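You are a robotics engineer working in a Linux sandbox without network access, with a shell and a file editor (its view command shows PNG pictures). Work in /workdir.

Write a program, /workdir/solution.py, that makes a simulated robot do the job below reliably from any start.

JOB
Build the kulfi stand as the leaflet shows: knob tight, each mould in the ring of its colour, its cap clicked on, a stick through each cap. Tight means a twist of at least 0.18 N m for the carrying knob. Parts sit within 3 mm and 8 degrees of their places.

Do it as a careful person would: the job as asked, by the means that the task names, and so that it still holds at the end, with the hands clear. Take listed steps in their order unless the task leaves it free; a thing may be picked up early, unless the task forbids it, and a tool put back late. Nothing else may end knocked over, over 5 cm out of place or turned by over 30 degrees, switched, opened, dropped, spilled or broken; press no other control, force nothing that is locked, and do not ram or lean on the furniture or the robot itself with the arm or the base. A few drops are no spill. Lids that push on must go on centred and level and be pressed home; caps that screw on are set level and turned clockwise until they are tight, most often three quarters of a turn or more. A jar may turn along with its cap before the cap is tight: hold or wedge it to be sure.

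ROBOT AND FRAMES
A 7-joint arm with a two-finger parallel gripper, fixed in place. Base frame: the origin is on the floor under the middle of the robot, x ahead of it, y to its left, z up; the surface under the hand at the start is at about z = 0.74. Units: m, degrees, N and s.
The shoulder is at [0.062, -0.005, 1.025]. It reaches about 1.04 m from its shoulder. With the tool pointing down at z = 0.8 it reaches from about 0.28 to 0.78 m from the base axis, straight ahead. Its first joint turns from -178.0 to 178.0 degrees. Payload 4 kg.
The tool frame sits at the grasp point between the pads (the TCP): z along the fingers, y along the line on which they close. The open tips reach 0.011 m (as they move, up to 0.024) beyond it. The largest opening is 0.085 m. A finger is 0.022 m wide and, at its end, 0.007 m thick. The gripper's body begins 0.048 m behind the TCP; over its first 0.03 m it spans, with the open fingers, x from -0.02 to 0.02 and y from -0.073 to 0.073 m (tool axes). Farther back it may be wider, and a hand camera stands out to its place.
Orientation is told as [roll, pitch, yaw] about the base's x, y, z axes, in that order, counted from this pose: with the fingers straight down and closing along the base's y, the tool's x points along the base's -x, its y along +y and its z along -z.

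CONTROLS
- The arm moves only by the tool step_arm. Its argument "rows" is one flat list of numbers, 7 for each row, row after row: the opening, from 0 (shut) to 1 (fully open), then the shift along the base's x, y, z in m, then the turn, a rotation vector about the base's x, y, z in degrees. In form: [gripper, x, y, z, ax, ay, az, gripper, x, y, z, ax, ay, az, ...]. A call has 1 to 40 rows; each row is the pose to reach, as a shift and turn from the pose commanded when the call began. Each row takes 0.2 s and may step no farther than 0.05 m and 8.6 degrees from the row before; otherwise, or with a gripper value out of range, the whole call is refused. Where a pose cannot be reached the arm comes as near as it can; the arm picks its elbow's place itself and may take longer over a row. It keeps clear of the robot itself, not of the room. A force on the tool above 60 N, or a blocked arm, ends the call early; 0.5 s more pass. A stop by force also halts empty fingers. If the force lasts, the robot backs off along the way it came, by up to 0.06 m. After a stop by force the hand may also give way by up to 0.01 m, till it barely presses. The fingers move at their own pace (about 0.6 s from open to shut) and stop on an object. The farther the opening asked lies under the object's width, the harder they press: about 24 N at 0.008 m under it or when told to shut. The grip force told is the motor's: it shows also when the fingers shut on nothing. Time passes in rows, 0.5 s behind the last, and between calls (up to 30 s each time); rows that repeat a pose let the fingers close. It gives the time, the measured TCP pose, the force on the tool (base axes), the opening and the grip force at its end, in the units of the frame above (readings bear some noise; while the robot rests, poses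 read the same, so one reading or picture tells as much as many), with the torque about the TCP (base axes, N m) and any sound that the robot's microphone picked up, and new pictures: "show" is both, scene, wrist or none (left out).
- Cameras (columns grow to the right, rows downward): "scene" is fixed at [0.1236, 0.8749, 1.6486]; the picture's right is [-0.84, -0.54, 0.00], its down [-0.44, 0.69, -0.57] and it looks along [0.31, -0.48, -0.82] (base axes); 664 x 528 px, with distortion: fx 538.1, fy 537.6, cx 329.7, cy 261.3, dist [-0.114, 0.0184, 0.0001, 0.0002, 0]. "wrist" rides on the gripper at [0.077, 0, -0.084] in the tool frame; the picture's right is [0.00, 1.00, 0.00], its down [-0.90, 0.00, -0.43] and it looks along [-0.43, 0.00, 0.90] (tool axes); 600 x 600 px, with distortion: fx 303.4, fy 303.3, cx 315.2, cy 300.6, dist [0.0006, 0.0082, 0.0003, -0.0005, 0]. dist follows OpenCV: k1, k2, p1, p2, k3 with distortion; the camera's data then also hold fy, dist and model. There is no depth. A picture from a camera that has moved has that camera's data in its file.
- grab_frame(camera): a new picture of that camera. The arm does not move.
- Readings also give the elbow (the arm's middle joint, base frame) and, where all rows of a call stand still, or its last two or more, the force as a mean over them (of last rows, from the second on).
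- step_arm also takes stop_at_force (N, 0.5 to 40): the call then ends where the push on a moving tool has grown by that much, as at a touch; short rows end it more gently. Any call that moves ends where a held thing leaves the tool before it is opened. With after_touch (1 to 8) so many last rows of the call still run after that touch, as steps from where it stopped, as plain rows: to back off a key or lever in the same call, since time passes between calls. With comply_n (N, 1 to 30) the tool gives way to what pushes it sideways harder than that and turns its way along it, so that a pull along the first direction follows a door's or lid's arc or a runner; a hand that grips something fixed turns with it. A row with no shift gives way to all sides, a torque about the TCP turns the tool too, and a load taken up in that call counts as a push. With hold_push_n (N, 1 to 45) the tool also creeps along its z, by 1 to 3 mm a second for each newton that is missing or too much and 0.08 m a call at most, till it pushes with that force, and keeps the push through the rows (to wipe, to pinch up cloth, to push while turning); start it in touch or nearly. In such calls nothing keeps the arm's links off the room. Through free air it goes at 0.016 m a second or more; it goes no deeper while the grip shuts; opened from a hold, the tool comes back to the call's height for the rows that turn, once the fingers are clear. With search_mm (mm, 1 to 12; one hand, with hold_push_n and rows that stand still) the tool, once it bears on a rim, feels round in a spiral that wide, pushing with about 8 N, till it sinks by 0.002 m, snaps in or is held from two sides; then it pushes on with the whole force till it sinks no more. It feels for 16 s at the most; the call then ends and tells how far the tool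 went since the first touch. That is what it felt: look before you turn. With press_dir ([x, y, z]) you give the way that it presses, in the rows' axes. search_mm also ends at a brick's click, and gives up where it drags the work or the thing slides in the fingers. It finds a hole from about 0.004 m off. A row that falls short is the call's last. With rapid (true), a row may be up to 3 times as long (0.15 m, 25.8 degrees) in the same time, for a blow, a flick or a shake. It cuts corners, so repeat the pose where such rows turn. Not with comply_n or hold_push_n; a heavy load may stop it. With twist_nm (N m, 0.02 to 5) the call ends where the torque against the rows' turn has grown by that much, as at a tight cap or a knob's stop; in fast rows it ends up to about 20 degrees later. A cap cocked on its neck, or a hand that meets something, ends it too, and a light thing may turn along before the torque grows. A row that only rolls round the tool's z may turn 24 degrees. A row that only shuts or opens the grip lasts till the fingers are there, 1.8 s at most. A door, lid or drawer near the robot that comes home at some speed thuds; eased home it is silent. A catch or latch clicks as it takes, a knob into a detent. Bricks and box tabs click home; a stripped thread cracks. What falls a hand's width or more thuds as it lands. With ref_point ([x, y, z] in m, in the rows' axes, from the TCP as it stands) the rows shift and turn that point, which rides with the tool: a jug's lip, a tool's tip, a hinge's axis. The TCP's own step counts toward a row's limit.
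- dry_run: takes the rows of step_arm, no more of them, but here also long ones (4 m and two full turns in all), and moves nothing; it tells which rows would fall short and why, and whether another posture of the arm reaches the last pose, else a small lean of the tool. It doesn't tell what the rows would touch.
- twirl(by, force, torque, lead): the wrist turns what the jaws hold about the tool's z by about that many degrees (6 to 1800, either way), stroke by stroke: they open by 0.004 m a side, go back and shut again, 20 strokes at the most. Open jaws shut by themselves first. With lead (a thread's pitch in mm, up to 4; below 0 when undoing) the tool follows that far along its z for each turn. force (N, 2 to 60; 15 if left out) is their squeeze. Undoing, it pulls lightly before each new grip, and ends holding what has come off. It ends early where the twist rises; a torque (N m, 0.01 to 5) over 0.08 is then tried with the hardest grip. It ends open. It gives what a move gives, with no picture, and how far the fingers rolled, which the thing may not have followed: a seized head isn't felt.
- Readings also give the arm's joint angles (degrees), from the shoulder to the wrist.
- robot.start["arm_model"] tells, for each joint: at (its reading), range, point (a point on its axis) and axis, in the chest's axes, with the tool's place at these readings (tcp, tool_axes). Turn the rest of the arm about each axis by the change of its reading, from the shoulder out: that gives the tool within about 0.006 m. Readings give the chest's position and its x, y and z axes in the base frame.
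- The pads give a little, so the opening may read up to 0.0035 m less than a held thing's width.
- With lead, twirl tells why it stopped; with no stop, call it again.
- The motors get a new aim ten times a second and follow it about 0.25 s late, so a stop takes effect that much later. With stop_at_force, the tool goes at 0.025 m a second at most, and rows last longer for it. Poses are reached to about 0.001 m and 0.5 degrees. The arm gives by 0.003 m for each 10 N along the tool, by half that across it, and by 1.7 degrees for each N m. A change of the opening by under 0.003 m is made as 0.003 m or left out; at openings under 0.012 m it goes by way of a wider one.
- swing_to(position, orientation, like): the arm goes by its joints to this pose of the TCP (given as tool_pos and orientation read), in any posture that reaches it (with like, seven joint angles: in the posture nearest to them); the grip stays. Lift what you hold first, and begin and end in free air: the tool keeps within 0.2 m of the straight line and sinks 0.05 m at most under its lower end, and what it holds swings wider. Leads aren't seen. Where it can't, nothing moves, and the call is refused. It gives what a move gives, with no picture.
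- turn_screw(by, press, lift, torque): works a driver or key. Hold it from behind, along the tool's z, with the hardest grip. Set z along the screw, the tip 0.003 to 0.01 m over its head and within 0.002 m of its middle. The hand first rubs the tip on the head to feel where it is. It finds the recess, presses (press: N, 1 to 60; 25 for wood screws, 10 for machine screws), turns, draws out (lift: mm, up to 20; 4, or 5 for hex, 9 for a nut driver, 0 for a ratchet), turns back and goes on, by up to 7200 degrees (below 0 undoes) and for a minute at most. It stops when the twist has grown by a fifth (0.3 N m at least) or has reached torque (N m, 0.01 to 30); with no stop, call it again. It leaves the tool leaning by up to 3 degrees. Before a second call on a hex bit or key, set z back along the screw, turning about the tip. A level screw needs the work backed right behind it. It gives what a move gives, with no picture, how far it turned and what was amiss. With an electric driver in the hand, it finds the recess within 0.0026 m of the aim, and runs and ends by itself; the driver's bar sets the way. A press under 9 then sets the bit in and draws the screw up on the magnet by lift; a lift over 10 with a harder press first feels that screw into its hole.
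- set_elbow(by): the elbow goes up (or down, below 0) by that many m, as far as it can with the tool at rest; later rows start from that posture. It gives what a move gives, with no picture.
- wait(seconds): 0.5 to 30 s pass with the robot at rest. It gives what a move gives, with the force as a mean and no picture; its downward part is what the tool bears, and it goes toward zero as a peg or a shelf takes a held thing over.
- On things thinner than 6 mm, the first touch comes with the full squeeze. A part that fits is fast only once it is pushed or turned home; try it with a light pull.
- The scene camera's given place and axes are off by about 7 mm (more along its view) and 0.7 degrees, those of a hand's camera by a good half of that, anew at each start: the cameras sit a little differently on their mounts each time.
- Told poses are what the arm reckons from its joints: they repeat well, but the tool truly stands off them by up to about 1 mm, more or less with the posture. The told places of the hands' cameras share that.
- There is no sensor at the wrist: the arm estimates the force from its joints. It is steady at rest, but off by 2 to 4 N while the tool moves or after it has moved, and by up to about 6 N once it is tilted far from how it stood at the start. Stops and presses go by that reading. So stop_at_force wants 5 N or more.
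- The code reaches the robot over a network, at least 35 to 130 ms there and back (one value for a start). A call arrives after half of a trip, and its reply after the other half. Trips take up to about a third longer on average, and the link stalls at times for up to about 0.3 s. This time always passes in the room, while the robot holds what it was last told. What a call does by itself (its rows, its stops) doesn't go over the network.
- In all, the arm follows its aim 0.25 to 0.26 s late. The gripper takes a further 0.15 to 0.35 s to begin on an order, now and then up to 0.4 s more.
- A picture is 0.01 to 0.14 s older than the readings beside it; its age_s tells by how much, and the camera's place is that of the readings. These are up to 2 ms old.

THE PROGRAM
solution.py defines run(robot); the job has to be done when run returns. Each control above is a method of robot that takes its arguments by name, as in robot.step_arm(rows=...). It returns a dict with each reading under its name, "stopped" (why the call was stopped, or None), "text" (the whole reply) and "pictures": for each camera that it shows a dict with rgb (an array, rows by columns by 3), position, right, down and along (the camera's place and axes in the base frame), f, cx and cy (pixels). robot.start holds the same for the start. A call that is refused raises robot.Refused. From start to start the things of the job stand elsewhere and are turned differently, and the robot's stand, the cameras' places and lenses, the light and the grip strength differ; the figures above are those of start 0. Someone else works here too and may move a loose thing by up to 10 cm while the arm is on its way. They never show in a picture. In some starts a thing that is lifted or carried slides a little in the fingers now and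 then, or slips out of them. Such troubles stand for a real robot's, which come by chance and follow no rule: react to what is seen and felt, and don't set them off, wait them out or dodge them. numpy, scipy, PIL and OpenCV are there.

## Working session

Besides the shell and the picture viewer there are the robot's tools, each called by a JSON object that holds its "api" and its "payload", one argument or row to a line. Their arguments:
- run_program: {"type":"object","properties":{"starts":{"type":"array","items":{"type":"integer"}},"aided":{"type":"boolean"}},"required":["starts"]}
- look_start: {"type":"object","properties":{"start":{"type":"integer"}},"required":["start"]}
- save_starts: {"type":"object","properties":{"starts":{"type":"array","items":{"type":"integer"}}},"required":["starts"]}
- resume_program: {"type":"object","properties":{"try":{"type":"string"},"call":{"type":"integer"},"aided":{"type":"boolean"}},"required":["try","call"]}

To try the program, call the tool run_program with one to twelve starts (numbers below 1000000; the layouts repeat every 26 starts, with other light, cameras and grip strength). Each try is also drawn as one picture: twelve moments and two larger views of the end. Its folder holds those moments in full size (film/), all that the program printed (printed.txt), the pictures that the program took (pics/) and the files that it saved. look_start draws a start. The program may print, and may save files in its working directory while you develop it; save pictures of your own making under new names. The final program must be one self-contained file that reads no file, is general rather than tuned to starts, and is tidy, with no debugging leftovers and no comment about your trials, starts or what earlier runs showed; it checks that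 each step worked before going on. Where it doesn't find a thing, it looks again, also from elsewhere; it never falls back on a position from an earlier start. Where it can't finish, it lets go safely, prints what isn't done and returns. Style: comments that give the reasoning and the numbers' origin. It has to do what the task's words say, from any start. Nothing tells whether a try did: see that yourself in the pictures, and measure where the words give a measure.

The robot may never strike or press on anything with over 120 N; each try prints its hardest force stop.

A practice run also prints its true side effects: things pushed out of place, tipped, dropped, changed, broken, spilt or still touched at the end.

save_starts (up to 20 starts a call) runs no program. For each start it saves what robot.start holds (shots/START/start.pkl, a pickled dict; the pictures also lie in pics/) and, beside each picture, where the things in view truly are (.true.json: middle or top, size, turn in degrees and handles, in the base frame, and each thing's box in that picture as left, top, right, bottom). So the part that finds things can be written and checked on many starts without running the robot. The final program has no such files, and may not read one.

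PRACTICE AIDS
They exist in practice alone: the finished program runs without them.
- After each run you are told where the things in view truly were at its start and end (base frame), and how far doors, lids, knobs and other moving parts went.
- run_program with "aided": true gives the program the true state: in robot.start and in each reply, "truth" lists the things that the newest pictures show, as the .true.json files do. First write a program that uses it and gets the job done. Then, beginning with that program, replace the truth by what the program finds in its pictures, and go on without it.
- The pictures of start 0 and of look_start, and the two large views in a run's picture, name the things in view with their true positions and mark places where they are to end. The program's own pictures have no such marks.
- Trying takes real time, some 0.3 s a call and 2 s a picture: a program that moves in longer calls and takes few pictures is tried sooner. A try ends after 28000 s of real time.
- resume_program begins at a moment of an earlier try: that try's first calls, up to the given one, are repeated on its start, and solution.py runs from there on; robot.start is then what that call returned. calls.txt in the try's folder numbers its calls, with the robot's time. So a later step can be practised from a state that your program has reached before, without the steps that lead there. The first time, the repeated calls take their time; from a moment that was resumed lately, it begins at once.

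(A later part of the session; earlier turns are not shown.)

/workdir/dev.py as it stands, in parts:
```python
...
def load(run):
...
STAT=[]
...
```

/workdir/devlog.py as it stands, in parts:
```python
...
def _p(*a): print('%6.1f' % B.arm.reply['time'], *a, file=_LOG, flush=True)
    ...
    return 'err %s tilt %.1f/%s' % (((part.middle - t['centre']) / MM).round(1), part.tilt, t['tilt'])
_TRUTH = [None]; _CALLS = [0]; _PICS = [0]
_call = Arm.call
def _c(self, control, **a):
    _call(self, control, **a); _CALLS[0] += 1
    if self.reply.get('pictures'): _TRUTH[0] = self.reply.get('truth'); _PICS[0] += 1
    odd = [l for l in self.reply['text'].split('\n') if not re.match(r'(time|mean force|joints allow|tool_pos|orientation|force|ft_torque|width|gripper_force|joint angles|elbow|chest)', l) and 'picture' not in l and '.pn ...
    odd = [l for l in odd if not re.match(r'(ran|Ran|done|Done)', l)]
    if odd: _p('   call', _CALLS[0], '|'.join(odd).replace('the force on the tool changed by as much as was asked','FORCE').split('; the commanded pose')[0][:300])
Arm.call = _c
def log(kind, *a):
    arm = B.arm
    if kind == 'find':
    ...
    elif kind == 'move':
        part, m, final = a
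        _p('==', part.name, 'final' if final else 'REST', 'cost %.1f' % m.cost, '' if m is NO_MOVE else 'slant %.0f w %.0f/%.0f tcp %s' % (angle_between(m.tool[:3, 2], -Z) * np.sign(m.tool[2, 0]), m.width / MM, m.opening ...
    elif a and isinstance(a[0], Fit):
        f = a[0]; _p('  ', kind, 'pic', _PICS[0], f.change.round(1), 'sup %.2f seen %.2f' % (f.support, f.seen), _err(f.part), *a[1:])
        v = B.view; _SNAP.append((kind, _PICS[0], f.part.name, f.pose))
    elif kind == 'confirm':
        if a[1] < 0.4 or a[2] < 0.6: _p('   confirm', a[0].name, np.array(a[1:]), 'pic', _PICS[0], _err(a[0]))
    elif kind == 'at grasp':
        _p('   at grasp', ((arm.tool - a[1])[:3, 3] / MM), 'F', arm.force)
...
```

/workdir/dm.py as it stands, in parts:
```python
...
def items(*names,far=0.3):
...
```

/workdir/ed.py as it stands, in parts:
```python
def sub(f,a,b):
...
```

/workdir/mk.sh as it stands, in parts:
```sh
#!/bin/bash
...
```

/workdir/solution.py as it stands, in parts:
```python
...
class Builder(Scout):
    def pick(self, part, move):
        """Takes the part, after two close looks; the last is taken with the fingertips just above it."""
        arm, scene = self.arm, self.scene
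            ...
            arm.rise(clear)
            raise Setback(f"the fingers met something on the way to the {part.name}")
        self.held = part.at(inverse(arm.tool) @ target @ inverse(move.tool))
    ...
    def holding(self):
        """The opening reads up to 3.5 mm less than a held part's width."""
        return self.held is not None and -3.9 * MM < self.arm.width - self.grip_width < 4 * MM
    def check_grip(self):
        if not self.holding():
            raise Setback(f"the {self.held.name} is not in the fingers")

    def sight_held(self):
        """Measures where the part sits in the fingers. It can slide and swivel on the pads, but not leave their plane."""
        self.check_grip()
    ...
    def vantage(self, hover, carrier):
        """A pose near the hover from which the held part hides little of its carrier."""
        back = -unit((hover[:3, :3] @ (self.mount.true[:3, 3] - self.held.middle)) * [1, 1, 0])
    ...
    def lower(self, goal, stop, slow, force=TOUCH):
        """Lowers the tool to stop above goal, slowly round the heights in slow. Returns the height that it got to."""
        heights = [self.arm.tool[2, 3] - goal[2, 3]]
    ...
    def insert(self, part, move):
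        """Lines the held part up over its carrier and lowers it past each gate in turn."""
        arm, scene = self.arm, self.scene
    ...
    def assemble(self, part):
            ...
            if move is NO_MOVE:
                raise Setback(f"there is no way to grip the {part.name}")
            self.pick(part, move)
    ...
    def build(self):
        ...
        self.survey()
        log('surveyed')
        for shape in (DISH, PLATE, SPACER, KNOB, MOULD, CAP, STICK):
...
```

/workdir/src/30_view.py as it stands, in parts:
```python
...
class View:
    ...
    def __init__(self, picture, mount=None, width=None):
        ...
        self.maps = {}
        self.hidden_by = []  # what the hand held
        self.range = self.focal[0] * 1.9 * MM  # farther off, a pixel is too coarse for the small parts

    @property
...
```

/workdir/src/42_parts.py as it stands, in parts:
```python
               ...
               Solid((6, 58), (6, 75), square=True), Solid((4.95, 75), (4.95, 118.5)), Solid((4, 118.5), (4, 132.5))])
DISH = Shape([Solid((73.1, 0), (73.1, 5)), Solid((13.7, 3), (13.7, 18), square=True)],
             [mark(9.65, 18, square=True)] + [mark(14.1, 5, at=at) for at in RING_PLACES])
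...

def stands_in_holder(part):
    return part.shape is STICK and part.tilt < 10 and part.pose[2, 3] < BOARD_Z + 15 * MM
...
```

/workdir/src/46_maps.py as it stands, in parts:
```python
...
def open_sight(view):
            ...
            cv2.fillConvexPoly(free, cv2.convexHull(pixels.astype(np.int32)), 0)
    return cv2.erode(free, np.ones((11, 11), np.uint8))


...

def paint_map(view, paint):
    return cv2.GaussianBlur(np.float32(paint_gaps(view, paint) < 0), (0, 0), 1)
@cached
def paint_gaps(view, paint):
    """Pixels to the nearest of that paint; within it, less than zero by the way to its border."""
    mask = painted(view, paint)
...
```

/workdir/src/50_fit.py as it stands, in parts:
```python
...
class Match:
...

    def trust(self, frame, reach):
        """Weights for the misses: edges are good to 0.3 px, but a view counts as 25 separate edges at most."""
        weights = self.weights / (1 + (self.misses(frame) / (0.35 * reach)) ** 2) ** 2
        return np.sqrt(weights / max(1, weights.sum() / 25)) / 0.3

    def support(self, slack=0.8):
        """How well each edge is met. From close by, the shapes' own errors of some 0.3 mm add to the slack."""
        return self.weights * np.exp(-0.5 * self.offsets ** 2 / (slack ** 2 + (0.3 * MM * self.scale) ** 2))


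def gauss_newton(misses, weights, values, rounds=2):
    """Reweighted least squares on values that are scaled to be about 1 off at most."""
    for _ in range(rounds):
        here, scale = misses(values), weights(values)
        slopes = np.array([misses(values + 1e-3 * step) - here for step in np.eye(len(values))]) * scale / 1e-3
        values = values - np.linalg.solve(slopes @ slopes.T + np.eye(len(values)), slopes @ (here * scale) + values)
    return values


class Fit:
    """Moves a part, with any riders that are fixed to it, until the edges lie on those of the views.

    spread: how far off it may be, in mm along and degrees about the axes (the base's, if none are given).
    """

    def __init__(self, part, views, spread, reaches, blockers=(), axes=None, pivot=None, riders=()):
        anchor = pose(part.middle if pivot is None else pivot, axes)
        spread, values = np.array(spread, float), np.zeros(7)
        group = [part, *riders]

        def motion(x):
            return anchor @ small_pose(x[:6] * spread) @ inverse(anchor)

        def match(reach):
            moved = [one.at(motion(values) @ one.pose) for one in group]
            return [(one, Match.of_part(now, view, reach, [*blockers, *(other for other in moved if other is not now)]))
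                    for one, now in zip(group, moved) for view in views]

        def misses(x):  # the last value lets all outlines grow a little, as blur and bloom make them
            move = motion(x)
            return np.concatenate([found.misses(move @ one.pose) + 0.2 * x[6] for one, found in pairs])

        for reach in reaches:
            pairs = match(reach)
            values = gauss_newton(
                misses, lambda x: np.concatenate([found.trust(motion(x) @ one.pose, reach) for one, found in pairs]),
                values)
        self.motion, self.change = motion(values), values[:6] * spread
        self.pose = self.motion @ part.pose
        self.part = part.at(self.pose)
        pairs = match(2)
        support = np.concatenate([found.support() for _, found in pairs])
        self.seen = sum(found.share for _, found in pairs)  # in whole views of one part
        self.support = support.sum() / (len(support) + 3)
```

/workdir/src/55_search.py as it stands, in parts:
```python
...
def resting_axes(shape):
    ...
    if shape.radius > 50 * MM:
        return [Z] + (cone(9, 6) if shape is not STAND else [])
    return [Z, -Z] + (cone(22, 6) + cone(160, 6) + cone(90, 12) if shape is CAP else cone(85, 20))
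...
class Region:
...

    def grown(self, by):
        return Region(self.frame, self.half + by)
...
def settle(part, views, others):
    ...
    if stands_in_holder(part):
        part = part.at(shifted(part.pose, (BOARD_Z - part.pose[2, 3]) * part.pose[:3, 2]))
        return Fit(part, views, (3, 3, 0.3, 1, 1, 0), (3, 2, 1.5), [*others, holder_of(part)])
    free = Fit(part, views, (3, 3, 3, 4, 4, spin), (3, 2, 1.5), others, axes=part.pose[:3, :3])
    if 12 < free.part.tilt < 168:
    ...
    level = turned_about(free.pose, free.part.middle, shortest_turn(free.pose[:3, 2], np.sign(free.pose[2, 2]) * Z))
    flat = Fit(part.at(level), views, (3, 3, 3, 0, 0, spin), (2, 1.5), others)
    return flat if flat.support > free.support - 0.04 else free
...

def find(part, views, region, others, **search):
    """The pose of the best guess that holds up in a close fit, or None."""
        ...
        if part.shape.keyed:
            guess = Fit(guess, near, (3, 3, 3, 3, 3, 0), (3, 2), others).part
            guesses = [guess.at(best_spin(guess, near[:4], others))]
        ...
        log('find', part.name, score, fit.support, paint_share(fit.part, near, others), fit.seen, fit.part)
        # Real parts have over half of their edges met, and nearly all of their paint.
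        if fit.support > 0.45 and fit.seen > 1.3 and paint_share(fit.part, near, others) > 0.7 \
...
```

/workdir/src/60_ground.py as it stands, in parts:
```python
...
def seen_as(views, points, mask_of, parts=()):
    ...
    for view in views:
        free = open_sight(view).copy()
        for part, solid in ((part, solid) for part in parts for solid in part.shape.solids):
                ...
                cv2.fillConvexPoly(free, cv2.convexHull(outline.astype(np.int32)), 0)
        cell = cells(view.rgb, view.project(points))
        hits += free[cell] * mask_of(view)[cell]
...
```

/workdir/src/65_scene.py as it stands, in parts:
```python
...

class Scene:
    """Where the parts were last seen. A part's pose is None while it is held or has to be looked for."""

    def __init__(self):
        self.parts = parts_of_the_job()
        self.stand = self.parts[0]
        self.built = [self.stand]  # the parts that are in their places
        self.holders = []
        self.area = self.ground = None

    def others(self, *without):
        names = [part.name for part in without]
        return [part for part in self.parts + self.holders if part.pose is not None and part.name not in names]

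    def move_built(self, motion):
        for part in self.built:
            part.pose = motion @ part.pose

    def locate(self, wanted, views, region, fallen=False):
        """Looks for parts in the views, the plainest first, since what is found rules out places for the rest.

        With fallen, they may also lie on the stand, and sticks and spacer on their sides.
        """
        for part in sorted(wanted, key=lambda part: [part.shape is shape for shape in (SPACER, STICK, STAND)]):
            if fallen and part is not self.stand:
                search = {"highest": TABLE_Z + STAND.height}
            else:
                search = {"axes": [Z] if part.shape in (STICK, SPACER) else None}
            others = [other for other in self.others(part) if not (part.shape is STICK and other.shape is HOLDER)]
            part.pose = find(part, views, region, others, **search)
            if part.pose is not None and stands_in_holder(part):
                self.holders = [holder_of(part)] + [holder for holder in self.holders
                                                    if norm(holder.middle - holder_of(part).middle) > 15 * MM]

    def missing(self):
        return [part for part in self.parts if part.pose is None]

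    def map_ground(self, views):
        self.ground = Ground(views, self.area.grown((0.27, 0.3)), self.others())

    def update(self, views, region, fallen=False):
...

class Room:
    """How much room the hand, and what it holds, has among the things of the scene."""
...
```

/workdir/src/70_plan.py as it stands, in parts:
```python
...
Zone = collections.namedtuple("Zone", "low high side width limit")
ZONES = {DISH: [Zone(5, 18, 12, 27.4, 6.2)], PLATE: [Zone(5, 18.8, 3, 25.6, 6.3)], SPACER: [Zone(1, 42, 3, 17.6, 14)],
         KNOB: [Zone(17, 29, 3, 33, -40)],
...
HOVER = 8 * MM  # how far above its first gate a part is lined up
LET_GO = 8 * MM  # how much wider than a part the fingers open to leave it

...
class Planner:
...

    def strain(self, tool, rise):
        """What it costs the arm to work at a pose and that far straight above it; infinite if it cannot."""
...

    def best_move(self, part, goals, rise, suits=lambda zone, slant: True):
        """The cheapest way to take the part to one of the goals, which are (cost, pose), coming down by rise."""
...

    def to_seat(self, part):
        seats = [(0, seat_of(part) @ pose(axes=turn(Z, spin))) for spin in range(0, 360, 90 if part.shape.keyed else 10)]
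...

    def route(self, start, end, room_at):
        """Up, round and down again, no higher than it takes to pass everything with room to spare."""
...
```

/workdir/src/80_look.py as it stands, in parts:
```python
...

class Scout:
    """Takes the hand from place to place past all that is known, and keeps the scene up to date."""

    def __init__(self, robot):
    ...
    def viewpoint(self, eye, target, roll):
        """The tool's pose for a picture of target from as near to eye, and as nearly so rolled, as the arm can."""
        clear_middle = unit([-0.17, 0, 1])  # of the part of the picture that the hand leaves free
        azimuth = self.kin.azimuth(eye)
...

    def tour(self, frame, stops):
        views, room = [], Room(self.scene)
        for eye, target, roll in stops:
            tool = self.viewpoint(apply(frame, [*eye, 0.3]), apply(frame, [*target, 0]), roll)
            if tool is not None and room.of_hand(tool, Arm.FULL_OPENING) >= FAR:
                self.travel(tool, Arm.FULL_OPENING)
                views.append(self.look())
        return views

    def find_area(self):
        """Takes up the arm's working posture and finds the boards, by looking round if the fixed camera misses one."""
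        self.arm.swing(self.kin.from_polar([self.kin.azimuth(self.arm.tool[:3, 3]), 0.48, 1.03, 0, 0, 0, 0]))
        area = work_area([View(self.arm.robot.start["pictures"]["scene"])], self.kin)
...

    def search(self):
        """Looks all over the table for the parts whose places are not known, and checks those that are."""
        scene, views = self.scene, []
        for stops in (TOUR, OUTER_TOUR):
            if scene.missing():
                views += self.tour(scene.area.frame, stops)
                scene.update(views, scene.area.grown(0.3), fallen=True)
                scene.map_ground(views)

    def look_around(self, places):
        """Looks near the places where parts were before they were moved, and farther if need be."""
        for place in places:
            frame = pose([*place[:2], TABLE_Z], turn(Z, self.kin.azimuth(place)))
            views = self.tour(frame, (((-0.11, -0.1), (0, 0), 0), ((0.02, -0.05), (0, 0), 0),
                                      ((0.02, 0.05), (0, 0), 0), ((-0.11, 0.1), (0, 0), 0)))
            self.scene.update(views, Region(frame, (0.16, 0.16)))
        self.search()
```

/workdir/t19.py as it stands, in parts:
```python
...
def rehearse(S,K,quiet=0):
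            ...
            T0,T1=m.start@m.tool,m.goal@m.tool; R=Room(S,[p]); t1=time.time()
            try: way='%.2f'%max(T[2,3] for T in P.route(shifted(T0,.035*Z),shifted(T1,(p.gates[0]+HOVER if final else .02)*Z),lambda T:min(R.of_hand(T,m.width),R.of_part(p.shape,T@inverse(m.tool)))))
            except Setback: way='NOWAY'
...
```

```bash
cd /workdir && export OMP_NUM_THREADS=1 OPENBLAS_NUM_THREADS=1 && mkdir -p bak/s10 && cp src/* bak/s10/ && python - <<'E'
from ed import *
between(42,'DISH = Shape','PLATE = ','''DISH = Shape([Solid((72.9, 0), (72.9, 6.4)), Solid((13.85, 4), (13.85, 18), square=True)],
             [mark(70.25, 6.4), mark(9.6, 18, square=True)])
''')
sub(70,'Zone(5, 18, 12, 27.4, 6.2)','Zone(5, 18, 12, 28, 5.6)')
between(46,'def paint_map','@cached\ndef paint_gaps','')
between(50,'    def trust(','def gauss_newton','''    def trust(self, frame, reach):
        """Weights for the misses: edges are good to 0.3 px, but a view counts as 25 separate edges at most."""
        weights = self.weights / (1 + (self.misses(frame) / (0.35 * reach)) ** 2) ** 2
        return np.sqrt(weights / max(1, weights.sum() / 25)) / 0.3

    def support(self, slack=0.8):
        """How well each edge is met. From close by, the shapes' own errors of some 0.3 mm add to the slack."""
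        return self.weights * np.exp(-0.5 * self.offsets ** 2 / (slack ** 2 + (0.3 * MM * self.scale) ** 2))

    def hits(self, frames, slack):
        """For many poses at once: about how many of the edges would be met within slack pixels."""
        some = slice(None, None, len(self.local) // 120 + 1)
        points = self.local[some] @ frames[:, :3, :3].swapaxes(1, 2) + frames[:, None, :3, 3]
        ways = np.round(np.nan_to_num(heading(self.normals[some].T)) * EDGE_WAYS / 180).astype(int) % EDGE_WAYS
        off = edge_gaps(self.view)[(ways, *cells(self.view.rgb, self.view.project(points)))] / 4
        return np.maximum(1 - (off / slack) ** 2, 0).sum(1) * some.step


def cast_about(merit):
    """The six values of best merit, up to about 2.5 off: random guesses, ever closer round the best so far."""
    rng, best = np.random.default_rng(0), np.zeros((10, 6))
    for size, slack in ((1.1, 5), (0.45, 3.5), (0.2, 2.5), (0.1, 2)):
        guesses = np.vstack([best, np.repeat(best, 70, axis=0) + rng.normal(0, size, (700, 6))])
        best = guesses[np.argsort(-merit(guesses, slack) * np.exp(-0.01 * norm(guesses) ** 2))[:10]]
    return best[0]


''')
between(50,'class Fit',None,'''class Fit:
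    """Moves a part, with any riders that are fixed to it, until the edges lie on those of the views.

    spread: how far off it may be, in mm along and degrees about the axes (the base's, if none are given).
    With wide, the nearest edges need not be the right ones, and the whole spread is searched first.
    """

    def __init__(self, part, views, spread, blockers=(), axes=None, pivot=None, riders=(), wide=False):
        anchor = pose(part.middle if pivot is None else pivot, axes)
        spread, values = np.array(spread, float), np.zeros(7)
        group = [part, *riders]

        def motion(x):
            return anchor @ small_pose(x[:6] * spread) @ inverse(anchor)

        def match(reach):
            moved = [one.at(motion(values) @ one.pose) for one in group]
            return [(one, Match.of_part(now, view, reach, [*blockers, *(other for other in moved if other is not now)]))
                    for one, now in zip(group, moved) for view in views]

        def misses(x):  # the last value lets all outlines grow a little, as blur and bloom make them
            move = motion(x)
            return np.concatenate([found.misses(move @ one.pose) + 0.2 * x[6] for one, found in pairs])

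        def merit(guesses, slack):
            motions = np.array([motion(guess) for guess in guesses])
            return sum(found.hits(motions @ one.pose, slack) for one, found in pairs)

        if wide:
            pairs = match(2)
            values[:6] = cast_about(merit)
        for reach in (3, 2, 1.5):
            pairs = match(reach)
            values = gauss_newton(
                misses, lambda x: np.concatenate([found.trust(motion(x) @ one.pose, reach) for one, found in pairs]),
                values)
        self.motion, self.change = motion(values), values[:6] * spread
        self.pose = self.motion @ part.pose
        self.part = part.at(self.pose)
        pairs = match(2)
        support = np.concatenate([found.support() for _, found in pairs])
        self.seen = sum(found.share for _, found in pairs)  # in whole views of one part
        self.support = support.sum() / (len(support) + 3)


def track(part, views, usual, unusual, blockers=(), **how):
    """The fit within the usual spread, unless one within the unusual spread is clearly better."""
    near, far = Fit(part, views, usual, blockers, **how), Fit(part, views, unusual, blockers, wide=True, **how)
    near.other, far.other = far, near
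    return far if far.support > near.support + 0.07 else near
''')
sub(55,'(3, 3, 0.3, 1, 1, 0), (3, 2, 1.5), [*others, holder_of(part)])','(3, 3, 0.3, 1, 1, 0), [*others, holder_of(part)], wide=True)')
sub(55,'(3, 3, 3, 4, 4, spin), (3, 2, 1.5), others','(3, 3, 3, 4, 4, spin), others')
sub(55,'(3, 3, 3, 0, 0, spin), (2, 1.5), others','(3, 3, 3, 0, 0, spin), others')
sub(55,'(3, 3, 3, 3, 3, 0), (3, 2), others','(3, 3, 3, 3, 3, 0), others')
between(55,'        # Real parts have over half',None,'''        if holds_up(fit, near, others) and vacant([fit.part.middle], others)[0]:
            return fit.pose
    return None
''')
sub(55,'def find(part','''def holds_up(fit, views, others):
    """Real parts have over half of their edges met, and most of their paint."""
    return fit.support > 0.45 and fit.seen > 1.3 and paint_share(fit.part, views, others) > 0.55


def find(part''')
E
cp -r v v_old 2>/dev/null; (python t12.py 0 3 4 5 8 11 > /tmp/a.txt & python t12.py 14 16 20 22 23 25 > /tmp/b.txt; wait); cat /tmp/a.txt /tmp/b.txt; cat > t23.py <<'E'
from t19 import *
for a in (0,3,4,5,8,11,14,16,20,22,23,25):
    r=f'008_start{a}'; d=pickle.load(open(f'/workdir/runs/{r}/data.pkl','rb')); S=scene_of(r); o=[]
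    for p,n in zip(S.parts,('kulfi stand','drip dish','holder plate')):
        t=[t for t in d['truth'] if t['name']==n][0]; o+=[((p.middle-t['centre'])/MM).round(1),round(wrap(heading(p.pose[:,0])-t['yaw'],90),1)]
    print(a,*o)
E
python t23.py; rm -rf v_old
```

```text
008_start3 holder plate 485.0
008_start22 bamboo stick 5.0
0 [ 0.3 -0.8  1. ] -0.2 [ 0.5  0.4 -0.1] -0.6 [ 0.  -0.2 -0.5] 0.8Traceback (most recent call last):
  File "/workdir/t23.py", line 5, in <module>
    t=[t for t in d['truth'] if t['name']==n][0]; o+=[((p.middle-t['centre'])/MM).round(1),round(wrap(heading(p.pose[:,0])-t['yaw'],90),1)]
                                                        ^^^^^^^^
  File "/workdir/src/42_parts.py", line 35, in middle
    return apply(self.pose, self.shape.middle)
  File "/workdir/src/10_base.py", line 82, in apply
    return np.asarray(points, float) @ frame[:3, :3].T + frame[:3, 3]
                                       ~~~~~^^^^^^^^
TypeError: 'NoneType' object is not subscriptable
```

```bash
cd /workdir && export OMP_NUM_THREADS=1 OPENBLAS_NUM_THREADS=1 && cat >> t12.py <<'E'
    if len(sys.argv)==2:
        for s in STAT: print(s[0][:12],np.array(s[1:5]),(s[5].middle*1e3).round(),round(s[5].tilt))
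        print([(t['name'],t['centre'],t['tilt']) for t in d['truth'] if t['name'][:3] in('bam','hol')])
E
python t12.py 3 | grep -i "holder" | cut -c1-200 & python t12.py 22 | grep -i "stick"; wait
```

```text
008_start22 bamboo stick 5.0
stick for th [0.302 0.774 0.995 2.429] [580.   7. 812.] 0
stick for th [0.257 0.831 0.996 2.9  ] [580. -98. 812.] 0
stick for th [0.25  0.492 0.965 2.186] [581. -23. 812.] 5
stick for th [0.256 0.803 0.996 2.714] [580. -63. 812.] 0
[('holder plate', [0.546, 0.418, 0.767], 9), ('bamboo stick', [0.58, 0.007, 0.812], 0), ('bamboo stick', [0.58, -0.028, 0.812], 0), ('bamboo stick', [0.58, -0.063, 0.812], 0), ('bamboo stick', [0.58, -0.098, 0.812], 0)]
008_start3 holder plate 485.0
holder plate [0.144 0.209 0.138 1.725] [ 444. -819.  759.] 0
holder plate [0.125 0.256 0.104 1.636] [ 451. -798.  756.] 14
[('holder plate', [0.639, -0.438, 0.766], 10), ('bamboo stick', [0.157, -0.48, 0.812], 0), ('bamboo stick', [0.122, -0.48, 0.812], 0), ('bamboo stick', [0.087, -0.48, 0.812], 0), ('bamboo stick', [0.0
```

```bash
cd /workdir && export OMP_NUM_THREADS=1 OPENBLAS_NUM_THREADS=1 && python - <<'E'
from ed import *
sub(55,'''        part = part.at(shifted(part.pose, (BOARD_Z - part.pose[2, 3]) * part.pose[:3, 2]))
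        return Fit(part, views, (3, 3, 0.3, 1, 1, 0), [*others, holder_of(part)], wide=True)''','''        part = part.at(pose([*part.middle[:2], BOARD_Z]))
        part = Fit(part, views, (4, 4, 0, 0, 0, 0), [*others, holder_of(part)], wide=True).part
        return Fit(part, views, (2, 2, 0.3, 1, 1, 0), [*others, holder_of(part)])''')
E
cat > t21.py <<'E'
from t2 import *
r='008_start3'; d,m,V=load(r); calibrate_by_hand(V); m.grey=table_grey(V); K=Kinematics(d['start']); A=work_area(V,K); S=Scene(); R=A.grown((.17,.2))
p=S.parts[2]; c=np.array([.639,-.438,.766]); print(apply(inverse(R.frame),c),R.half)
print([(f[:3,3].round(3),round(s,2)) for f,s in rough_poses(p,V,R,[],4)])
for v in V:
    q=v.project(c); print(q.round(),norm(v.eye-c).round(2),pick(open_sight(v),q),[round(float(pick(paint_gaps(v,k),q)*norm(v.eye-c)/303*1e3)) for k in COLOURS])
mont([v.rgb[...,::-1] for v in V if pick(open_sight(v),v.project(c))][:6],'v/a.png',3,0.6)
E
python t21.py
```

```text
[-0.129  0.359  0.026] [0.333 0.575]
[(array([ 0.443, -0.807,  0.76 ]), np.float64(0.11)), (array([ 0.431, -0.754,  0.776]), np.float64(0.1)), (array([ 0.451, -0.792,  0.75 ]), np.float64(0.1)), (array([ 0.418, -0.814,  0.747]), np.float64(0.09))]
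[560. 728.] 1.02 0 [405, 405, 405, 405]
[nan nan] 0.83 0 [329, 329, 208, 239]
[257. 690.] 0.65 0 [256, 256, 256, 256]
[nan nan] 0.47 0 [187, 187, 187, 187]
[102. 477.] 0.34 0 [134, 32, 134, 63]
[ 62. 243.] 0.41 1 [20, 32, 35, 28]
[155. 524.] 0.56 0 [220, 220, 44, 40]
[nan nan] 0.72 0 [285, 285, 285, 285]
[nan nan] 0.88 0 [349, 349, 349, 349]
[225. 709.] 1.05 0 [353, 259, 304, 194]
[nan nan] 0.58 0 [228, 228, 228, 228]
```

View /workdir/v/a.png

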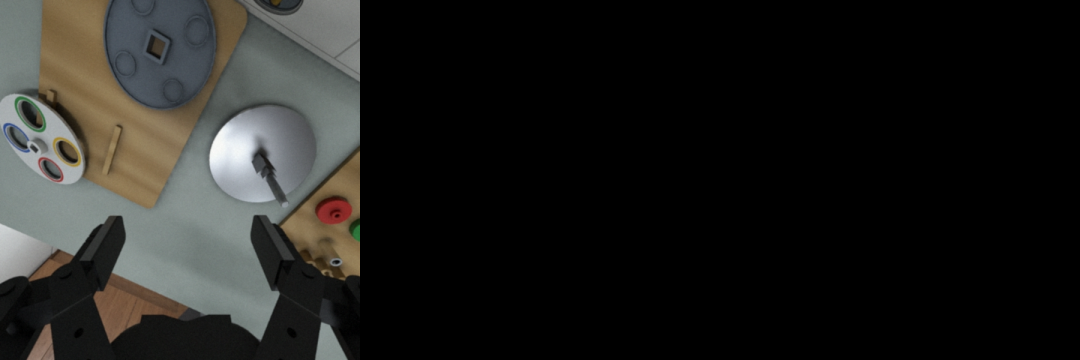

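```bash
cd /workdir && export OMP_NUM_THREADS=1 OPENBLAS_NUM_THREADS=1 && python - <<'E'
from ed import *
# masks
sub(30,"        self.hidden_by = []  # what the hand held\n","        self.hidden_by = []  # what the hand held\n        self.masked = []  # the same, where nothing of interest lies in front of it\n")
sub(46,"    return cv2.erode(free, np.ones((11, 11), np.uint8))\n",'''    return cv2.erode(blanked(free, view, view.masked), np.ones((11, 11), np.uint8))


def blanked(mask, view, parts):
    mask = mask.copy()
    for part, solid in ((part, solid) for part in parts for solid in part.shape.solids):
        outline = view.project(apply(part.pose, solid.surface))
        outline = outline[np.isfinite(outline).all(1)]
        if len(outline):
            cv2.fillConvexPoly(mask, cv2.convexHull(outline.astype(np.int32)), 0)
    return mask
''')
between(60,"        free = open_sight(view).copy()","        cell = cells","        free = blanked(open_sight(view), view, parts)\n")
sub(55,"return [Z] + (cone(9, 6) if shape is not STAND else [])","return [Z] + (cone(9, 6) + cone(20, 10) if shape is not STAND else [])")
sub(55,'''            return fit.pose
    return None
''','''            return fit.pose
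    return None


def find_on_carrier(part, views, others):
    """The pose of a part that was let go over its seat, and has slid home or caught on a gate; or None."""
    fits = []
    for height in (0, *part.gates):
        guess = part.at(shifted(seat_of(part), height * Z))
        near = showing(guess, views, 4)
        if len(near) > 1:
            guess = guess.at(best_spin(guess, near, others)) if part.shape.keyed else guess
            fit = track(guess, near, (1, 1, 1, 1, 1, 3 * part.shape.keyed), (1.5, 1.5, 3, 4, 4, 0), others)
            fits += [fit] * bool(holds_up(fit, near, others))
    return max(fits, key=lambda fit: fit.support).pose if fits else None
''')
sub(42,'''def stands_in_holder''','''def off_seat(part):
    """How far the part's middle is from its place on its carrier."""
    return norm(part.middle - apply(part.carrier.pose @ part.seat, part.shape.middle))


def stands_in_holder''')
between(65,'class Scene','class Room','''class Scene:
    """Where the parts were last seen. A loose part's pose is None while it is held or lost."""

    def __init__(self):
        self.parts = parts_of_the_job()
        self.stand = self.parts[0]
        self.built = [self.stand]  # the parts that are in their places
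        self.lost = dict.fromkeys(self.parts)  # the parts to be looked for, each with where it was
        self.checked = set()  # those that were seen from several sides just now
        self.holders = []
        self.area = self.ground = None

    def others(self, *without):
        names = [part.name for part in without]
        return [part for part in self.parts + self.holders if part.pose is not None and part.name not in names]

    def loose(self):
        return self.others(*self.built, *self.holders)

    def top_disc(self):
        return [part for part in self.built if part.shape.keyed][-1]

    def move_built(self, motion):
        for part in self.built:
            part.pose = motion @ part.pose

    def lose(self, part):
        self.lost[part] = part.middle
        if part not in self.built:
            part.pose = None

    def locate(self, wanted, views, region, fallen=False):
        """Looks for parts in the views, the plainest first, since what is found rules out places for the rest.

        With fallen, they may also lie on the stand, and sticks and spacer on their sides.
        """
        for part in sorted(wanted, key=lambda part: [part.shape is shape for shape in (SPACER, STICK, STAND)]):
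            others = [other for other in self.others(part) if not (part.shape is STICK and other.shape is HOLDER)]
            if part is self.stand and len(self.built) > 1:
                top = self.top_disc()
                frame = find(top, views, region, self.others(*self.built), axes=[Z], highest=top.pose[2, 3] + 0.015)
                if frame is not None:
                    self.move_built(frame @ inverse(top.pose))
            else:
                axes = [Z] if part.shape in (STICK, SPACER) and not fallen else None
                frame = find(part, views, region, others, axes=axes)
                if frame is None and fallen and part.carrier in self.built:
                    frame = find_on_carrier(part, views, others)
                    if frame is None:
                        frame = find(part, views, region, others, highest=TABLE_Z + 0.1)
                part.pose = frame
            if frame is None:
                self.lost.setdefault(part)
                continue
            self.lost.pop(part, None)
            self.checked.add(part)
            if stands_in_holder(part):
                self.holders = [holder_of(part)] + [holder for holder in self.holders
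                                                    if norm(holder.middle - holder_of(part).middle) > 15 * MM]

    def map_ground(self, views):
        self.ground = Ground(views, self.area.grown((0.27, 0.3)), self.others())

    def update(self, views, region):
        """Checks the loose parts that the views show well, and looks for all that are lost."""
        for part in self.loose():
            near, others = showing(part, views), self.others(part)
            fit = settle(part, near, others) if len(near) > 1 else None
            if fit is not None and holds_up(fit, near, others):
                part.pose = fit.pose
                self.checked.add(part)
            elif fit is not None and fit.seen > 1.7 and region.holds(part.middle):
                log('gone', fit, paint_share(fit.part, near, others), part.name)
                self.lose(part)
        self.locate(self.lost, views, region, fallen=True)

    def confirm(self, view):
        """Gives up the loose parts that a view should show plainly, and does not."""
        for part in self.loose():
            if part not in self.checked and norm(part.middle - view.eye) < 0.3 and showing(part, [view]):
                others = self.others(part)
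                match = Match.of_part(part, view, 4, others)
                if match.share > 0.7:
                    log('confirm', part, match.support(2.5).mean(), paint_share(part, [view], others))
                    if match.support(2.5).mean() + 0.5 * paint_share(part, [view], others) < 0.55:
                        self.lose(part)

    def close_fit(self, part, views):
        """Refines a loose part's pose from close by. Height and tilt are known well from the survey's wider base."""
        tilt, spin, others = part.tilt % 180 > 0.01, part.shape.keyed, self.others(part)
        fit = track(part, views, (1.5, 1.5, 0.5, tilt, tilt, 2 * spin), (5, 5, 0.7, 3 * tilt, 3 * tilt, 6 * spin), others)
        log('close', fit, round(paint_share(fit.part, views, others), 2))
        if fit.support > 0.42 and paint_share(fit.part, views, others) > 0.2:
            part.pose = fit.pose
        elif part in self.checked:
            self.checked.remove(part)  # it is trusted this once
        else:
            self.lose(part)

    def follow_stand(self, views):
        """Follows the stand, which any touch may shift. Its turn shows well only once the plate is on."""
        turning = self.top_disc().shape is PLATE
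        fit = track(self.stand, views, (1.5, 1.5, 0.3, 0, 0, 1.5 * turning), (6, 6, 0.3, 0, 0, 10 * turning),
                    self.others(*self.built), riders=self.built[1:])
        log('stand', fit)
        if fit.support < 0.3 and self.stand not in self.checked:
            self.lose(self.stand)
            raise Setback("the stand is not where it was")
        self.move_built(fit.motion)

    def refit(self, part, views):
        """A part in the stand, within its play."""
        tilt, spin = 1.2 * (part.shape in (MOULD, CAP, STICK)), 1.5 * (part.shape in (DISH, PLATE))
        return Fit(part, views, (0.8, 0.8, 0.3, tilt, tilt, spin), self.others(part))


''')
sub(55,'''    def grown(self, by):''','''    def holds(self, point):
        return (np.abs(apply(inverse(self.frame), point)[:2]) < self.half).all()

    def grown(self, by):''')

between(70,'    def to_seat','    def route','''    def best_goal(self, held, width, goals, rise):
        """The cheapest of the goals for a part as it is held, or None."""
        room, tool = Room(self.scene), inverse(held.pose)
        places = sorted(((cost + self.strain(goal @ tool, rise, 3), goal) for cost, goal in goals), key=cost_of)
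        return cheapest(places, lambda goal: self.crowding(room, goal @ tool, (width, width + LET_GO), rise, MM), 99)[1]

    def seats(self, part):
        seats = [(0, seat_of(part) @ pose(axes=turn(Z, spin))) for spin in range(0, 360, 90 if part.shape.keyed else 10)]
        if part.shape is PLATE:  # as the leaflet shows it: the blue and green rings at the back
            seats = [(1.5 * (seat[:3, 0] @ self.scene.area.frame[:3, 0] < 0.707), seat) for _, seat in seats]
        return seats

    def rests(self, part):
        """Places on free table, for a new grip. What is laid down points to the side, so that both its ends can be reached."""
        ground, shape = self.scene.ground, part.shape
        free = ground.bare & ~ground.under(self.scene.others(part))
        space = (ndimage.distance_transform_edt(np.pad(free, 1))[1:-1, 1:-1] * CELL - shape.bound).ravel()
        spots = ground.grid.reshape(-1, 3)
        merit = (np.minimum(space, 0.10) - 0.4 * np.abs(norm(spots[:, :2] - self.kin.shoulder[:2]) - 0.52)
                 - 0.06 * norm(spots - part.middle) - (space < 20 * MM))
        ways, rests = [(0, 0, range(0, 180, 20))], []
        if part.tilt > 60 and not shape.keyed:  # a mould lies on its taper
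            ways.append((4, 77.6 if shape is MOULD else 90, (-120, -105, -90, -75, 75, 90, 105, 120)))
        for cost, tilt, spins in ways:
            axes = turn(Y, tilt)
            lie = pose(np.r_[-(axes @ shape.middle)[:2], -(shape.surface @ axes[2]).min()], axes)
            rests += [(cost + 10 * (merit.max() - merit[index]),
                       pose(spots[index], turn(Z, self.kin.azimuth(spots[index]) + spin)) @ lie @ pose(axes=turn(Z, roll)))
                      for index in strongest(spots, merit, 4, 0.1) for spin in spins for roll in (0, 180)]
        return rests

    def to_seat(self, part):
        def suits(zone, slant):  # the knob is turned, and a cap is pressed home by its top, in the grip that sets it on
            return abs(slant) < 25 and zone.low > 10 if part.shape in (KNOB, CAP) else True

        return self.best_move(part, self.seats(part), part.gates[0] + HOVER, suits)

    def next_move(self, part):
        """The move to the part's seat or, if there is no good one, to a rest; and whether it is the former."""
        direct = self.to_seat(part)
        if direct.cost > AWKWARD and part.shape is not STICK:
            move = self.best_move(part, self.rests(part), REST_RISE)
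            onward = self.to_seat(part.at(move.goal)).cost if move.cost < np.inf and move.goal[2, 2] > 0.9 else 0
            if max(move.cost, onward) < direct.cost - 1:
                return move, False
        return direct, True

''')
between(70,'    def strain','    def best_move','''    def strain(self, tool, rise, leeway=0):
        """What it costs the arm to work at a pose and that far straight above it; infinite if it cannot."""
        lean = angle_between(tool[:3, 2], -Z)
        margin = -99 if lean > 63 + leeway else min(self.kin.margin(tool), self.kin.margin(shifted(tool, rise * Z)))
        if margin < -leeway:
            return np.inf
        return max(12 - margin, 0) / 25 + (self.kin.joints(tool)[6] / 160) ** 4 + lean / 150

    @staticmethod
    def crowding(room, tool, widths, rise, leeway=0):
        """What it costs that things are near the hand there, and on its way straight down."""
        least = min(room.of_hand(tool, width) for width in widths) + leeway
        for height in np.arange(15 * MM, rise, 15 * MM):
            if least >= LEAST_ROOM:
                least = min(least, room.of_hand(shifted(tool, height * Z), max(widths)) + leeway)
        return np.inf if least < LEAST_ROOM else 6 * MM / least - 6 * MM / FAR

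''')
sub(70,'LET_GO = 8','REST_RISE = 30 * MM  # how far a part comes straight down on to the table\nLET_GO = 8')

sub(80,'''        clear_middle = unit([-0.17, 0, 1])  # of the part of the picture that the hand leaves free''','''        clear_middle = unit([-0.17 if self.held is None else 0.15, 0, 1])  # of what the hand leaves of the picture''')
between(80,'    def tour','    def find_area','''    def tour(self, frame, stops):
        views, room = [], Room(self.scene)
        height, opening = (0.3, Arm.FULL_OPENING) if self.held is None else (0.33 + self.held.shape.height, None)
        for eye, target, roll in stops:
            tool = self.viewpoint(apply(frame, [*eye, height]), apply(frame, [*target, 0]), roll)
            if tool is not None and room.of_hand(tool, Arm.FULL_OPENING) >= FAR:
                self.travel(tool, opening)
                views.append(self.look())
                self.view.masked = self.carried(self.view.tool)
        return views

''')
between(80,'    def search(self)',None,'''    def search(self):
        """Looks all over the table for the parts that are lost, and checks the others."""
        scene, views = self.scene, []
        for stops in (TOUR, OUTER_TOUR):
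            if scene.lost:
                views += self.tour(scene.area.frame, stops)
                scene.update(views, scene.area.grown(0.3))
                scene.map_ground(views)

    def circle(self, place):
        """Views of a place on the table from four sides, and the region that they cover."""
        frame = pose([*place[:2], TABLE_Z], turn(Z, self.kin.azimuth(place)))
        return self.tour(frame, CIRCLE), Region(frame, (0.16, 0.16))

    def look_around(self):
        """Looks for the lost parts near where they were, and farther if need be."""
        for part, place in list(self.scene.lost.items()):
            if part in self.scene.lost and place is not None:
                log('around', part.name)
                self.scene.update(*self.circle(place))
        self.search()
''')
sub(80,'''

class Scout''','''CIRCLE = tuple((eye, (0, 0), 0) for eye in ((-0.11, -0.1), (0.02, -0.05), (0.02, 0.05), (-0.11, 0.1)))


class Scout''')
E
cat > src/90_build.py <<'E'
# ---------------------------------------------------------------- handling a part

TOUCH = 7.0  # N; the force reading is off by up to 4 N while the arm moves
GIVE = 0.3 * MM  # how far the arm gives along the tool for each newton
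DOWN = [0, 0, -1]


class Handler(Scout):
    """Picks parts up, keeps track of them in the fingers and sets them down."""

    def pick(self, part, move):
        """Takes the part, after two close looks; the last is taken with the fingertips just above it."""
        arm, scene = self.arm, self.scene
        grasp = inverse(part.pose) @ move.start @ move.tool
        tips = apply(part.pose @ grasp, hand_at(move.opening).corners[:2])[..., 2].min()
        clear = min(apply(part.pose, part.shape.surface)[:, 2].max() - tips + 5 * MM, 45 * MM)
        views = []
        for height in (clear + 55 * MM, clear):
            target = self.kin.drawn_in(shifted(part.pose @ grasp, height * Z))
            if views:
                arm.line(target, 0.02)
            else:
                self.travel(target, move.opening)
            views.append(self.look())
            scene.close_fit(part, views)
            scene.confirm(self.view)
            if scene.lost:
                raise Setback("something has been moved")
        target = part.pose @ grasp
        arm.through([shifted(target, height * Z) for height in (clear, 4 * MM, 2 * MM, 0)], 4 * MM, stop_at_force=TOUCH)
        log('at grasp', part, target)
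        if gap(arm.tool, target)[0] > 3.5 * MM:
            arm.rise(clear)
            scene.lose(part)
            raise Setback(f"the fingers met something on the way to the {part.name}")
        self.held = part.at(inverse(arm.tool) @ target @ inverse(move.tool))
        self.grip_width, part.pose = move.width, None
        self.squeeze()
        log('closed', part)
        arm.through([self.kin.drawn_in(shifted(arm.tool, height * MM * Z)) for height in (2, 6, 14, 26, 40)])
        self.check_grip()

    def squeeze(self):
        self.arm.grip(self.grip_width - 10 * MM)  # the full force comes at 8 mm
        self.check_grip()

    def holding(self):
        """The opening reads up to 3.5 mm less than a held part's width."""
        return self.held is not None and -3.9 * MM < self.arm.width - self.grip_width < 4 * MM

    def check_grip(self):
        if not self.holding():
            raise Setback(f"the {self.held.name} is not in the fingers")

    def sight_held(self):
        """Measures where the part sits in the fingers. It can slide and swivel on the pads, but not leave their plane."""
        view = self.look()
        self.check_grip()
        part, = self.carried(view.tool)
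        axes = part.pose[:3, :3] @ turn(Z, heading(part.pose[:3, :3].T @ view.tool[:3, 1]) - 90)
        spin = {DISH: 0.3, PLATE: 2}.get(part.shape, 0)  # the pads square the dish's boss
        fit = track(part, [view], (1, 0.5, 0.4, 0.7, 1.5, spin), (3, 0.5, 3, 0.7, 6, 2 * spin),
                    axes=axes, pivot=apply(view.tool, (fingertip(self.grip_width) - 8 * MM) * Z))
        log('held', fit)
        self.held.pose = inverse(view.tool) @ fit.pose
        view.hidden_by = [fit.part]
        return view

    def lower(self, goal, stop, slow):
        """Lowers the tool to stop above goal, slowly round the heights in slow. Returns the height that it got to."""
        heights = [self.arm.tool[2, 3] - goal[2, 3]]
        while heights[-1] > stop:  # a stop comes 0.25 s late: at 1 mm a row that adds 4 N
            step = np.clip(np.abs(heights[-1] - np.array(slow)).min() - 3 * MM, 1 * MM, 5 * MM)
            heights.append(max(heights[-1] - step, stop))
        self.arm.follow([shifted(goal, height * Z) for height in heights], stop_at_force=TOUCH)
        log('lowered', stop / MM, (self.arm.tool[:3, 3] - goal[:3, 3]) / MM)
        self.check_grip()
        return self.arm.tool[2, 3] - goal[2, 3]

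    def ease(self):
        """Takes the push off, so that the hand does not spring forward as it opens."""
        if self.arm.force[2] > 4:
            self.arm.rise(GIVE * self.arm.force[2])

    def let_go(self, part):
        """Opens, and draws the fingertips up past the part's top."""
        arm = self.arm
        self.ease()
        part.pose, self.held = arm.tool @ self.held.pose, None
        arm.grip(self.grip_width + LET_GO)
        tips = apply(arm.tool, hand_at(self.grip_width).corners[:2])[..., 2].min()
        arm.rise(apply(part.pose, part.shape.surface)[:, 2].max() - tips + 25 * MM)

    def put_down(self, part):
        """Sets the held part on free table."""
        rests = self.planner.rests(*self.carried(self.arm.tool))
        goal = self.planner.best_goal(self.held, self.grip_width, rests, REST_RISE)
        if goal is None:
            raise Setback(f"there is no place to put the {part.name} down")
        self.travel(shifted(goal @ inverse(self.held.pose), REST_RISE * Z))
        self.sight_held()
        target = goal @ inverse(self.held.pose)
        self.arm.line(shifted(target, 15 * MM * Z))
        self.lower(target, -4 * MM, [0])
        self.let_go(part)
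        part.pose = goal


# ---------------------------------------------------------------- the job

class Builder(Handler):

    def vantage(self, hover, carrier):
        """A pose near the hover from which the held part hides little of its carrier."""
        back = -unit((hover[:3, :3] @ (self.mount.true[:3, 3] - self.held.middle)) * [1, 1, 0])
        room, sights = Room(self.scene), []
        for offset in (0, 0.03, 0.06, 0.09, 0.11):
            view = copy.copy(self.view)
            tool = self.kin.drawn_in(shifted(hover, 22 * MM * Z + offset * back))
            view.told, view.width, view.maps = tool @ self.mount.told, self.grip_width, {}
            view.masked, view.hidden_by = [], self.carried(tool)
            edges = apply(carrier.pose, carrier.shape.edges(apply(inverse(carrier.pose), view.eye))[0])
            if offset == 0 or min(room.of_hand(tool, self.grip_width), room.of_part(self.held.shape, tool @ self.held.pose)) > 0.01:
                sights.append((offset - min(in_sight(view, edges).mean(), 0.55), tool))
        return min(sights, key=cost_of)[1]

    def insert(self, part, seat):
        """Lines the held part up over its carrier and lowers it past each gate in turn."""
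        arm, scene, views = self.arm, self.scene, []
        spin, bias, twist = inverse(seat_of(part)) @ seat, np.zeros(3), 0

        def goal(height=0.0):
            return shifted(seat_of(part) @ spin @ pose(axes=turn(Z, twist)) @ inverse(self.held.pose), bias + height * Z)

        def sight():
            views.append(self.sight_held())
            scene.follow_stand(views[-2:])
            if part.carrier is not scene.stand:
                part.carrier.pose = scene.refit(part.carrier, views[-2:]).pose
                log('carrier', scene.refit(part.carrier, views[-2:]))

        hover = part.gates[0] + HOVER
        self.travel(self.vantage(goal(hover), part.carrier))
        sight()
        arm.through([self.kin.drawn_in(goal(hover + 20 * MM)), goal(hover)], 0.02)
        for gate, stop in zip(part.gates, [*(part.gates[1:] + 4 * MM), -5 * MM]):
            through = gate - 3.5 * MM if part.shape in (KNOB, CAP) else max(stop, 0) + 2.5 * MM
            for twist in (0, 3, -3) if part.shape.keyed else (0, 0):
                sight()
                if any(self.lower(goal(), stop, [gate, 0]) < through for _ in range(2)):
                    break
                arm.stay(3, hold_push_n=8, search_mm=4, press_dir=DOWN)
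                felt = (arm.tool - goal())[:3, 3] * [1, 1, 0]
                log('searched', felt / MM, (arm.tool - goal())[2, 3] / MM)
                self.ease()
                if self.lower(shifted(goal(), felt), stop, [gate, 0]) < through:
                    bias += felt
                    break
                arm.rise(goal(gate + 5 * MM)[2, 3] - arm.tool[2, 3])
                views.clear()
            else:
                raise Setback(f"the {part.name} does not go in")

    def stroke(self, way, step, most):
        """Poses that turn the hand round the knob, as far as the arm can go and has room."""
        room, axis = Room(self.scene), apply(self.arm.tool, self.held.middle)
        poses = [turned_about(self.arm.tool, axis, turn(Z, way * angle)) for angle in np.arange(step, most + step / 2, step)]
        return [self.arm.tool, *itertools.takewhile(
            lambda tool: self.kin.margin(tool) > -3 and room.of_hand(tool, self.grip_width + LET_GO) > 3 * MM, poses)]

    def tighten(self, part):
        arm = self.arm
        for _ in range(14):
            arm.stay(3, hold_push_n=15, press_dir=DOWN)
            poses = self.stroke(-1, 5, 150)
            done = not arm.follow(poses, hold_push_n=15, press_dir=DOWN, twist_nm=0.15)
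            log('text', len(poses), round(gap(arm.tool, poses[0])[1]), round((arm.tool @ self.held.pose - seat_of(part))[2, 3] / MM, 1))
            if done:
                for torque in (0.2, 0.3):
                    poses = self.stroke(-1, 1, 38)
                    done = not arm.follow(poses, hold_push_n=20, press_dir=DOWN, twist_nm=torque)
                    log('text', len(poses), round(gap(arm.tool, poses[0])[1]))
                    self.ease()
                    arm.grip(self.grip_width + LET_GO)
                    log('text')
                    self.squeeze()
                if done:
                    return
            self.ease()
            arm.grip(self.grip_width + LET_GO)
            arm.follow(self.stroke(1, 8, 152))
            self.squeeze()
            log('text')

    def press(self, part):
        for force in (10, 20, 30, 38, 45):
            self.arm.stay(6, hold_push_n=force, press_dir=DOWN)
            log('text', round((self.arm.tool @ self.held.pose - seat_of(part))[2, 3] / MM, 1))
            if "click" in self.arm.reply["text"]:
                break

    def advance(self, part):
        """Brings the part one move nearer to its seat."""
        scene, planner = self.scene, self.planner
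        if self.held is None:
            move, final = planner.next_move(part)
            log('move', part, move, final)
            if move is NO_MOVE:
                scene.lose(part)
                raise Setback(f"there is no way to grip the {part.name}")
            self.pick(part, move)
            self.goes = 2 * final
        else:
            self.sight_held()
        self.goes -= 1
        seat = planner.best_goal(self.held, self.grip_width, planner.seats(part), part.gates[0] + HOVER)
        if self.goes < 0 or seat is None:
            self.put_down(part)
            return
        self.insert(part, seat)
        if part.shape is KNOB:
            self.tighten(part)
        elif part.shape is CAP:
            self.press(part)
        self.fastened.add(part)
        self.let_go(part)
        scene.built.append(part)
        try:
            scene.follow_stand([self.look()])
        finally:
            scene.built.pop()
        fit = scene.refit(part, [self.view])
        part.pose = fit.pose
        log('placed', part, round(fit.support, 2))
        if fit.support < 0.3:
            scene.lose(part)

    def seated(self, part):
        return (part.pose is not None and off_seat(part) < 3 * MM and part.tilt < 8
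                and (part in self.fastened or part.shape not in (KNOB, CAP)))

    def recover(self, part):
        """After a setback: a part that is no longer gripped as planned is let go, and counts as lost."""
        if self.held is not None:
            self.arm.stay(2)
            if not self.holding():
                self.grip_width = max(self.grip_width, self.arm.width)
                self.let_go(part)
                self.scene.lose(part)

    def assemble(self, part):
        self.scene.checked.clear()
        for _ in range(10):
            try:
                self.look_around()
                if part in self.scene.lost:
                    break
                if self.seated(part):
                    self.scene.built.append(part)
                    return
                self.advance(part)
            except Setback as setback:
                log('SETBACK', str(setback))
                self.recover(part)
        raise Setback(f"the {part.name} could not be put in")

    def build(self):
        self.fastened = set()
        self.find_area()
        self.survey()
        log('surveyed')
        for shape in (DISH, PLATE, SPACER, KNOB, MOULD, CAP, STICK):
            group = [part for part in self.scene.parts if part.shape is shape]
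            for part in sorted(group, key=lambda part: -self.kin.radius(seat_of(part)[:3, 3])):
                self.assemble(part)


def run(robot):
    Builder(robot).build()
E
python - <<'E'
from ed import *
D='/workdir/devlog.py'
sub(D,"'sup %.2f seen %.2f' % (f.support, f.seen)","'sup %.2f/%.2f seen %.1f' % (f.support, getattr(f, 'other', f).support, f.seen)")
sub(D,"    if self.reply.get('pictures'): _TRUTH[0] = self.reply.get('truth'); _PICS[0] += 1\n","""    if self.reply.get('pictures'):
        _TRUTH[0] = self.reply.get('truth'); _PICS[0] += 1
        for t in _TRUTH[0] or []:
            o = _LAST.get(t['name']); _LAST[t['name']] = t
            if o and 'stick' not in t['name'] and norm(np.subtract(o['centre'], t['centre'])) > 0.004 and not (_CUR[0] or '').startswith(_N.get(t['name'], t['name'].replace('mould cap', 'cap'))):
                _p('   TRUTH moved', t['name'], o['centre'], t['centre'], t['tilt'], 'pic', _PICS[0])
""")
sub(D,"_TRUTH = [None];","_LAST = {}; _CUR = [None]; _TRUTH = [None];")
sub(D,"        part, m, final = a\n","        part, m, final = a; _CUR[0] = part.name\n")
sub(D,"if a[1] < 0.4 or a[2] < 0.6:","if a[1] + 0.5 * a[2] < 0.8:")
E
./mk.sh && python t19.py 0 5 2>&1 | tail -3 | cut -c1-200
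```

```text
    tight = [min(room - 1.5 * MM, LEAST_ROOM) for room in (room_at(start, True), room_at(end))]
                                                           ~~~~~~~^^^^^^^^^^^^^
TypeError: rehearse.<locals>.<lambda>() takes 1 positional argument but 2 were given
```

```bash
cd /workdir && export OMP_NUM_THREADS=1 OPENBLAS_NUM_THREADS=1 && sed -i 's/lambda T:min(R.of_hand/lambda T,l=0:min(R.of_hand/' t19.py && python t19.py 5 2>&1 | tail -12 | cut -c1-200
```

```text
008_start5 stand r 0.64
Traceback (most recent call last):
  File "/workdir/t19.py", line 24, in <module>
    r='008_start'+a; S=scene_of(r); K=Kinematics(pickle.load(open(f'shots/{a}/start.pkl','rb'))); print(r,'stand r %.2f'%K.radius(S.stand.middle)); rehearse(S,K,3)
                                                                                                                                                    ~~~~~~~~^^^^^^^
  File "/workdir/t19.py", line 17, in rehearse
    try: way='%.2f'%max(T[2,3] for T in P.route(shifted(T0,.035*Z),shifted(T1,(p.gates[0]+HOVER if final else .02)*Z),lambda T,l=0:min(R.of_hand(T,m.width),R.of_part(p.shape,T@inverse(m.tool)))))
                    ~~~^^^^^^^^^^^^^^^^^^^^^^^^^^^^^^^^^^^^^^^^^^^^^^^^^^^^^^^^^^^^^^^^^^^^^^^^^^^^^^^^^^^^^^^^^^^^^^^^^^^^^^^^^^^^^^^^^^^^^^^^^^^^^^^^^^^^^^^^^^^^^^^^^^^^^^^^^^^^^^^^^^^^^^^^^^^^
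  File "/workdir/t19.py", line 17, in <genexpr>
    try: way='%.2f'%max(T[2,3] for T in P.route(shifted(T0,.035*Z),shifted(T1,(p.gates[0]+HOVER if final else .02)*Z),lambda T,l=0:min(R.of_hand(T,m.width),R.of_part(p.shape,T@inverse(m.tool)))))
                        ~^^^^^
TypeError: list indices must be integers or slices, not tuple
```

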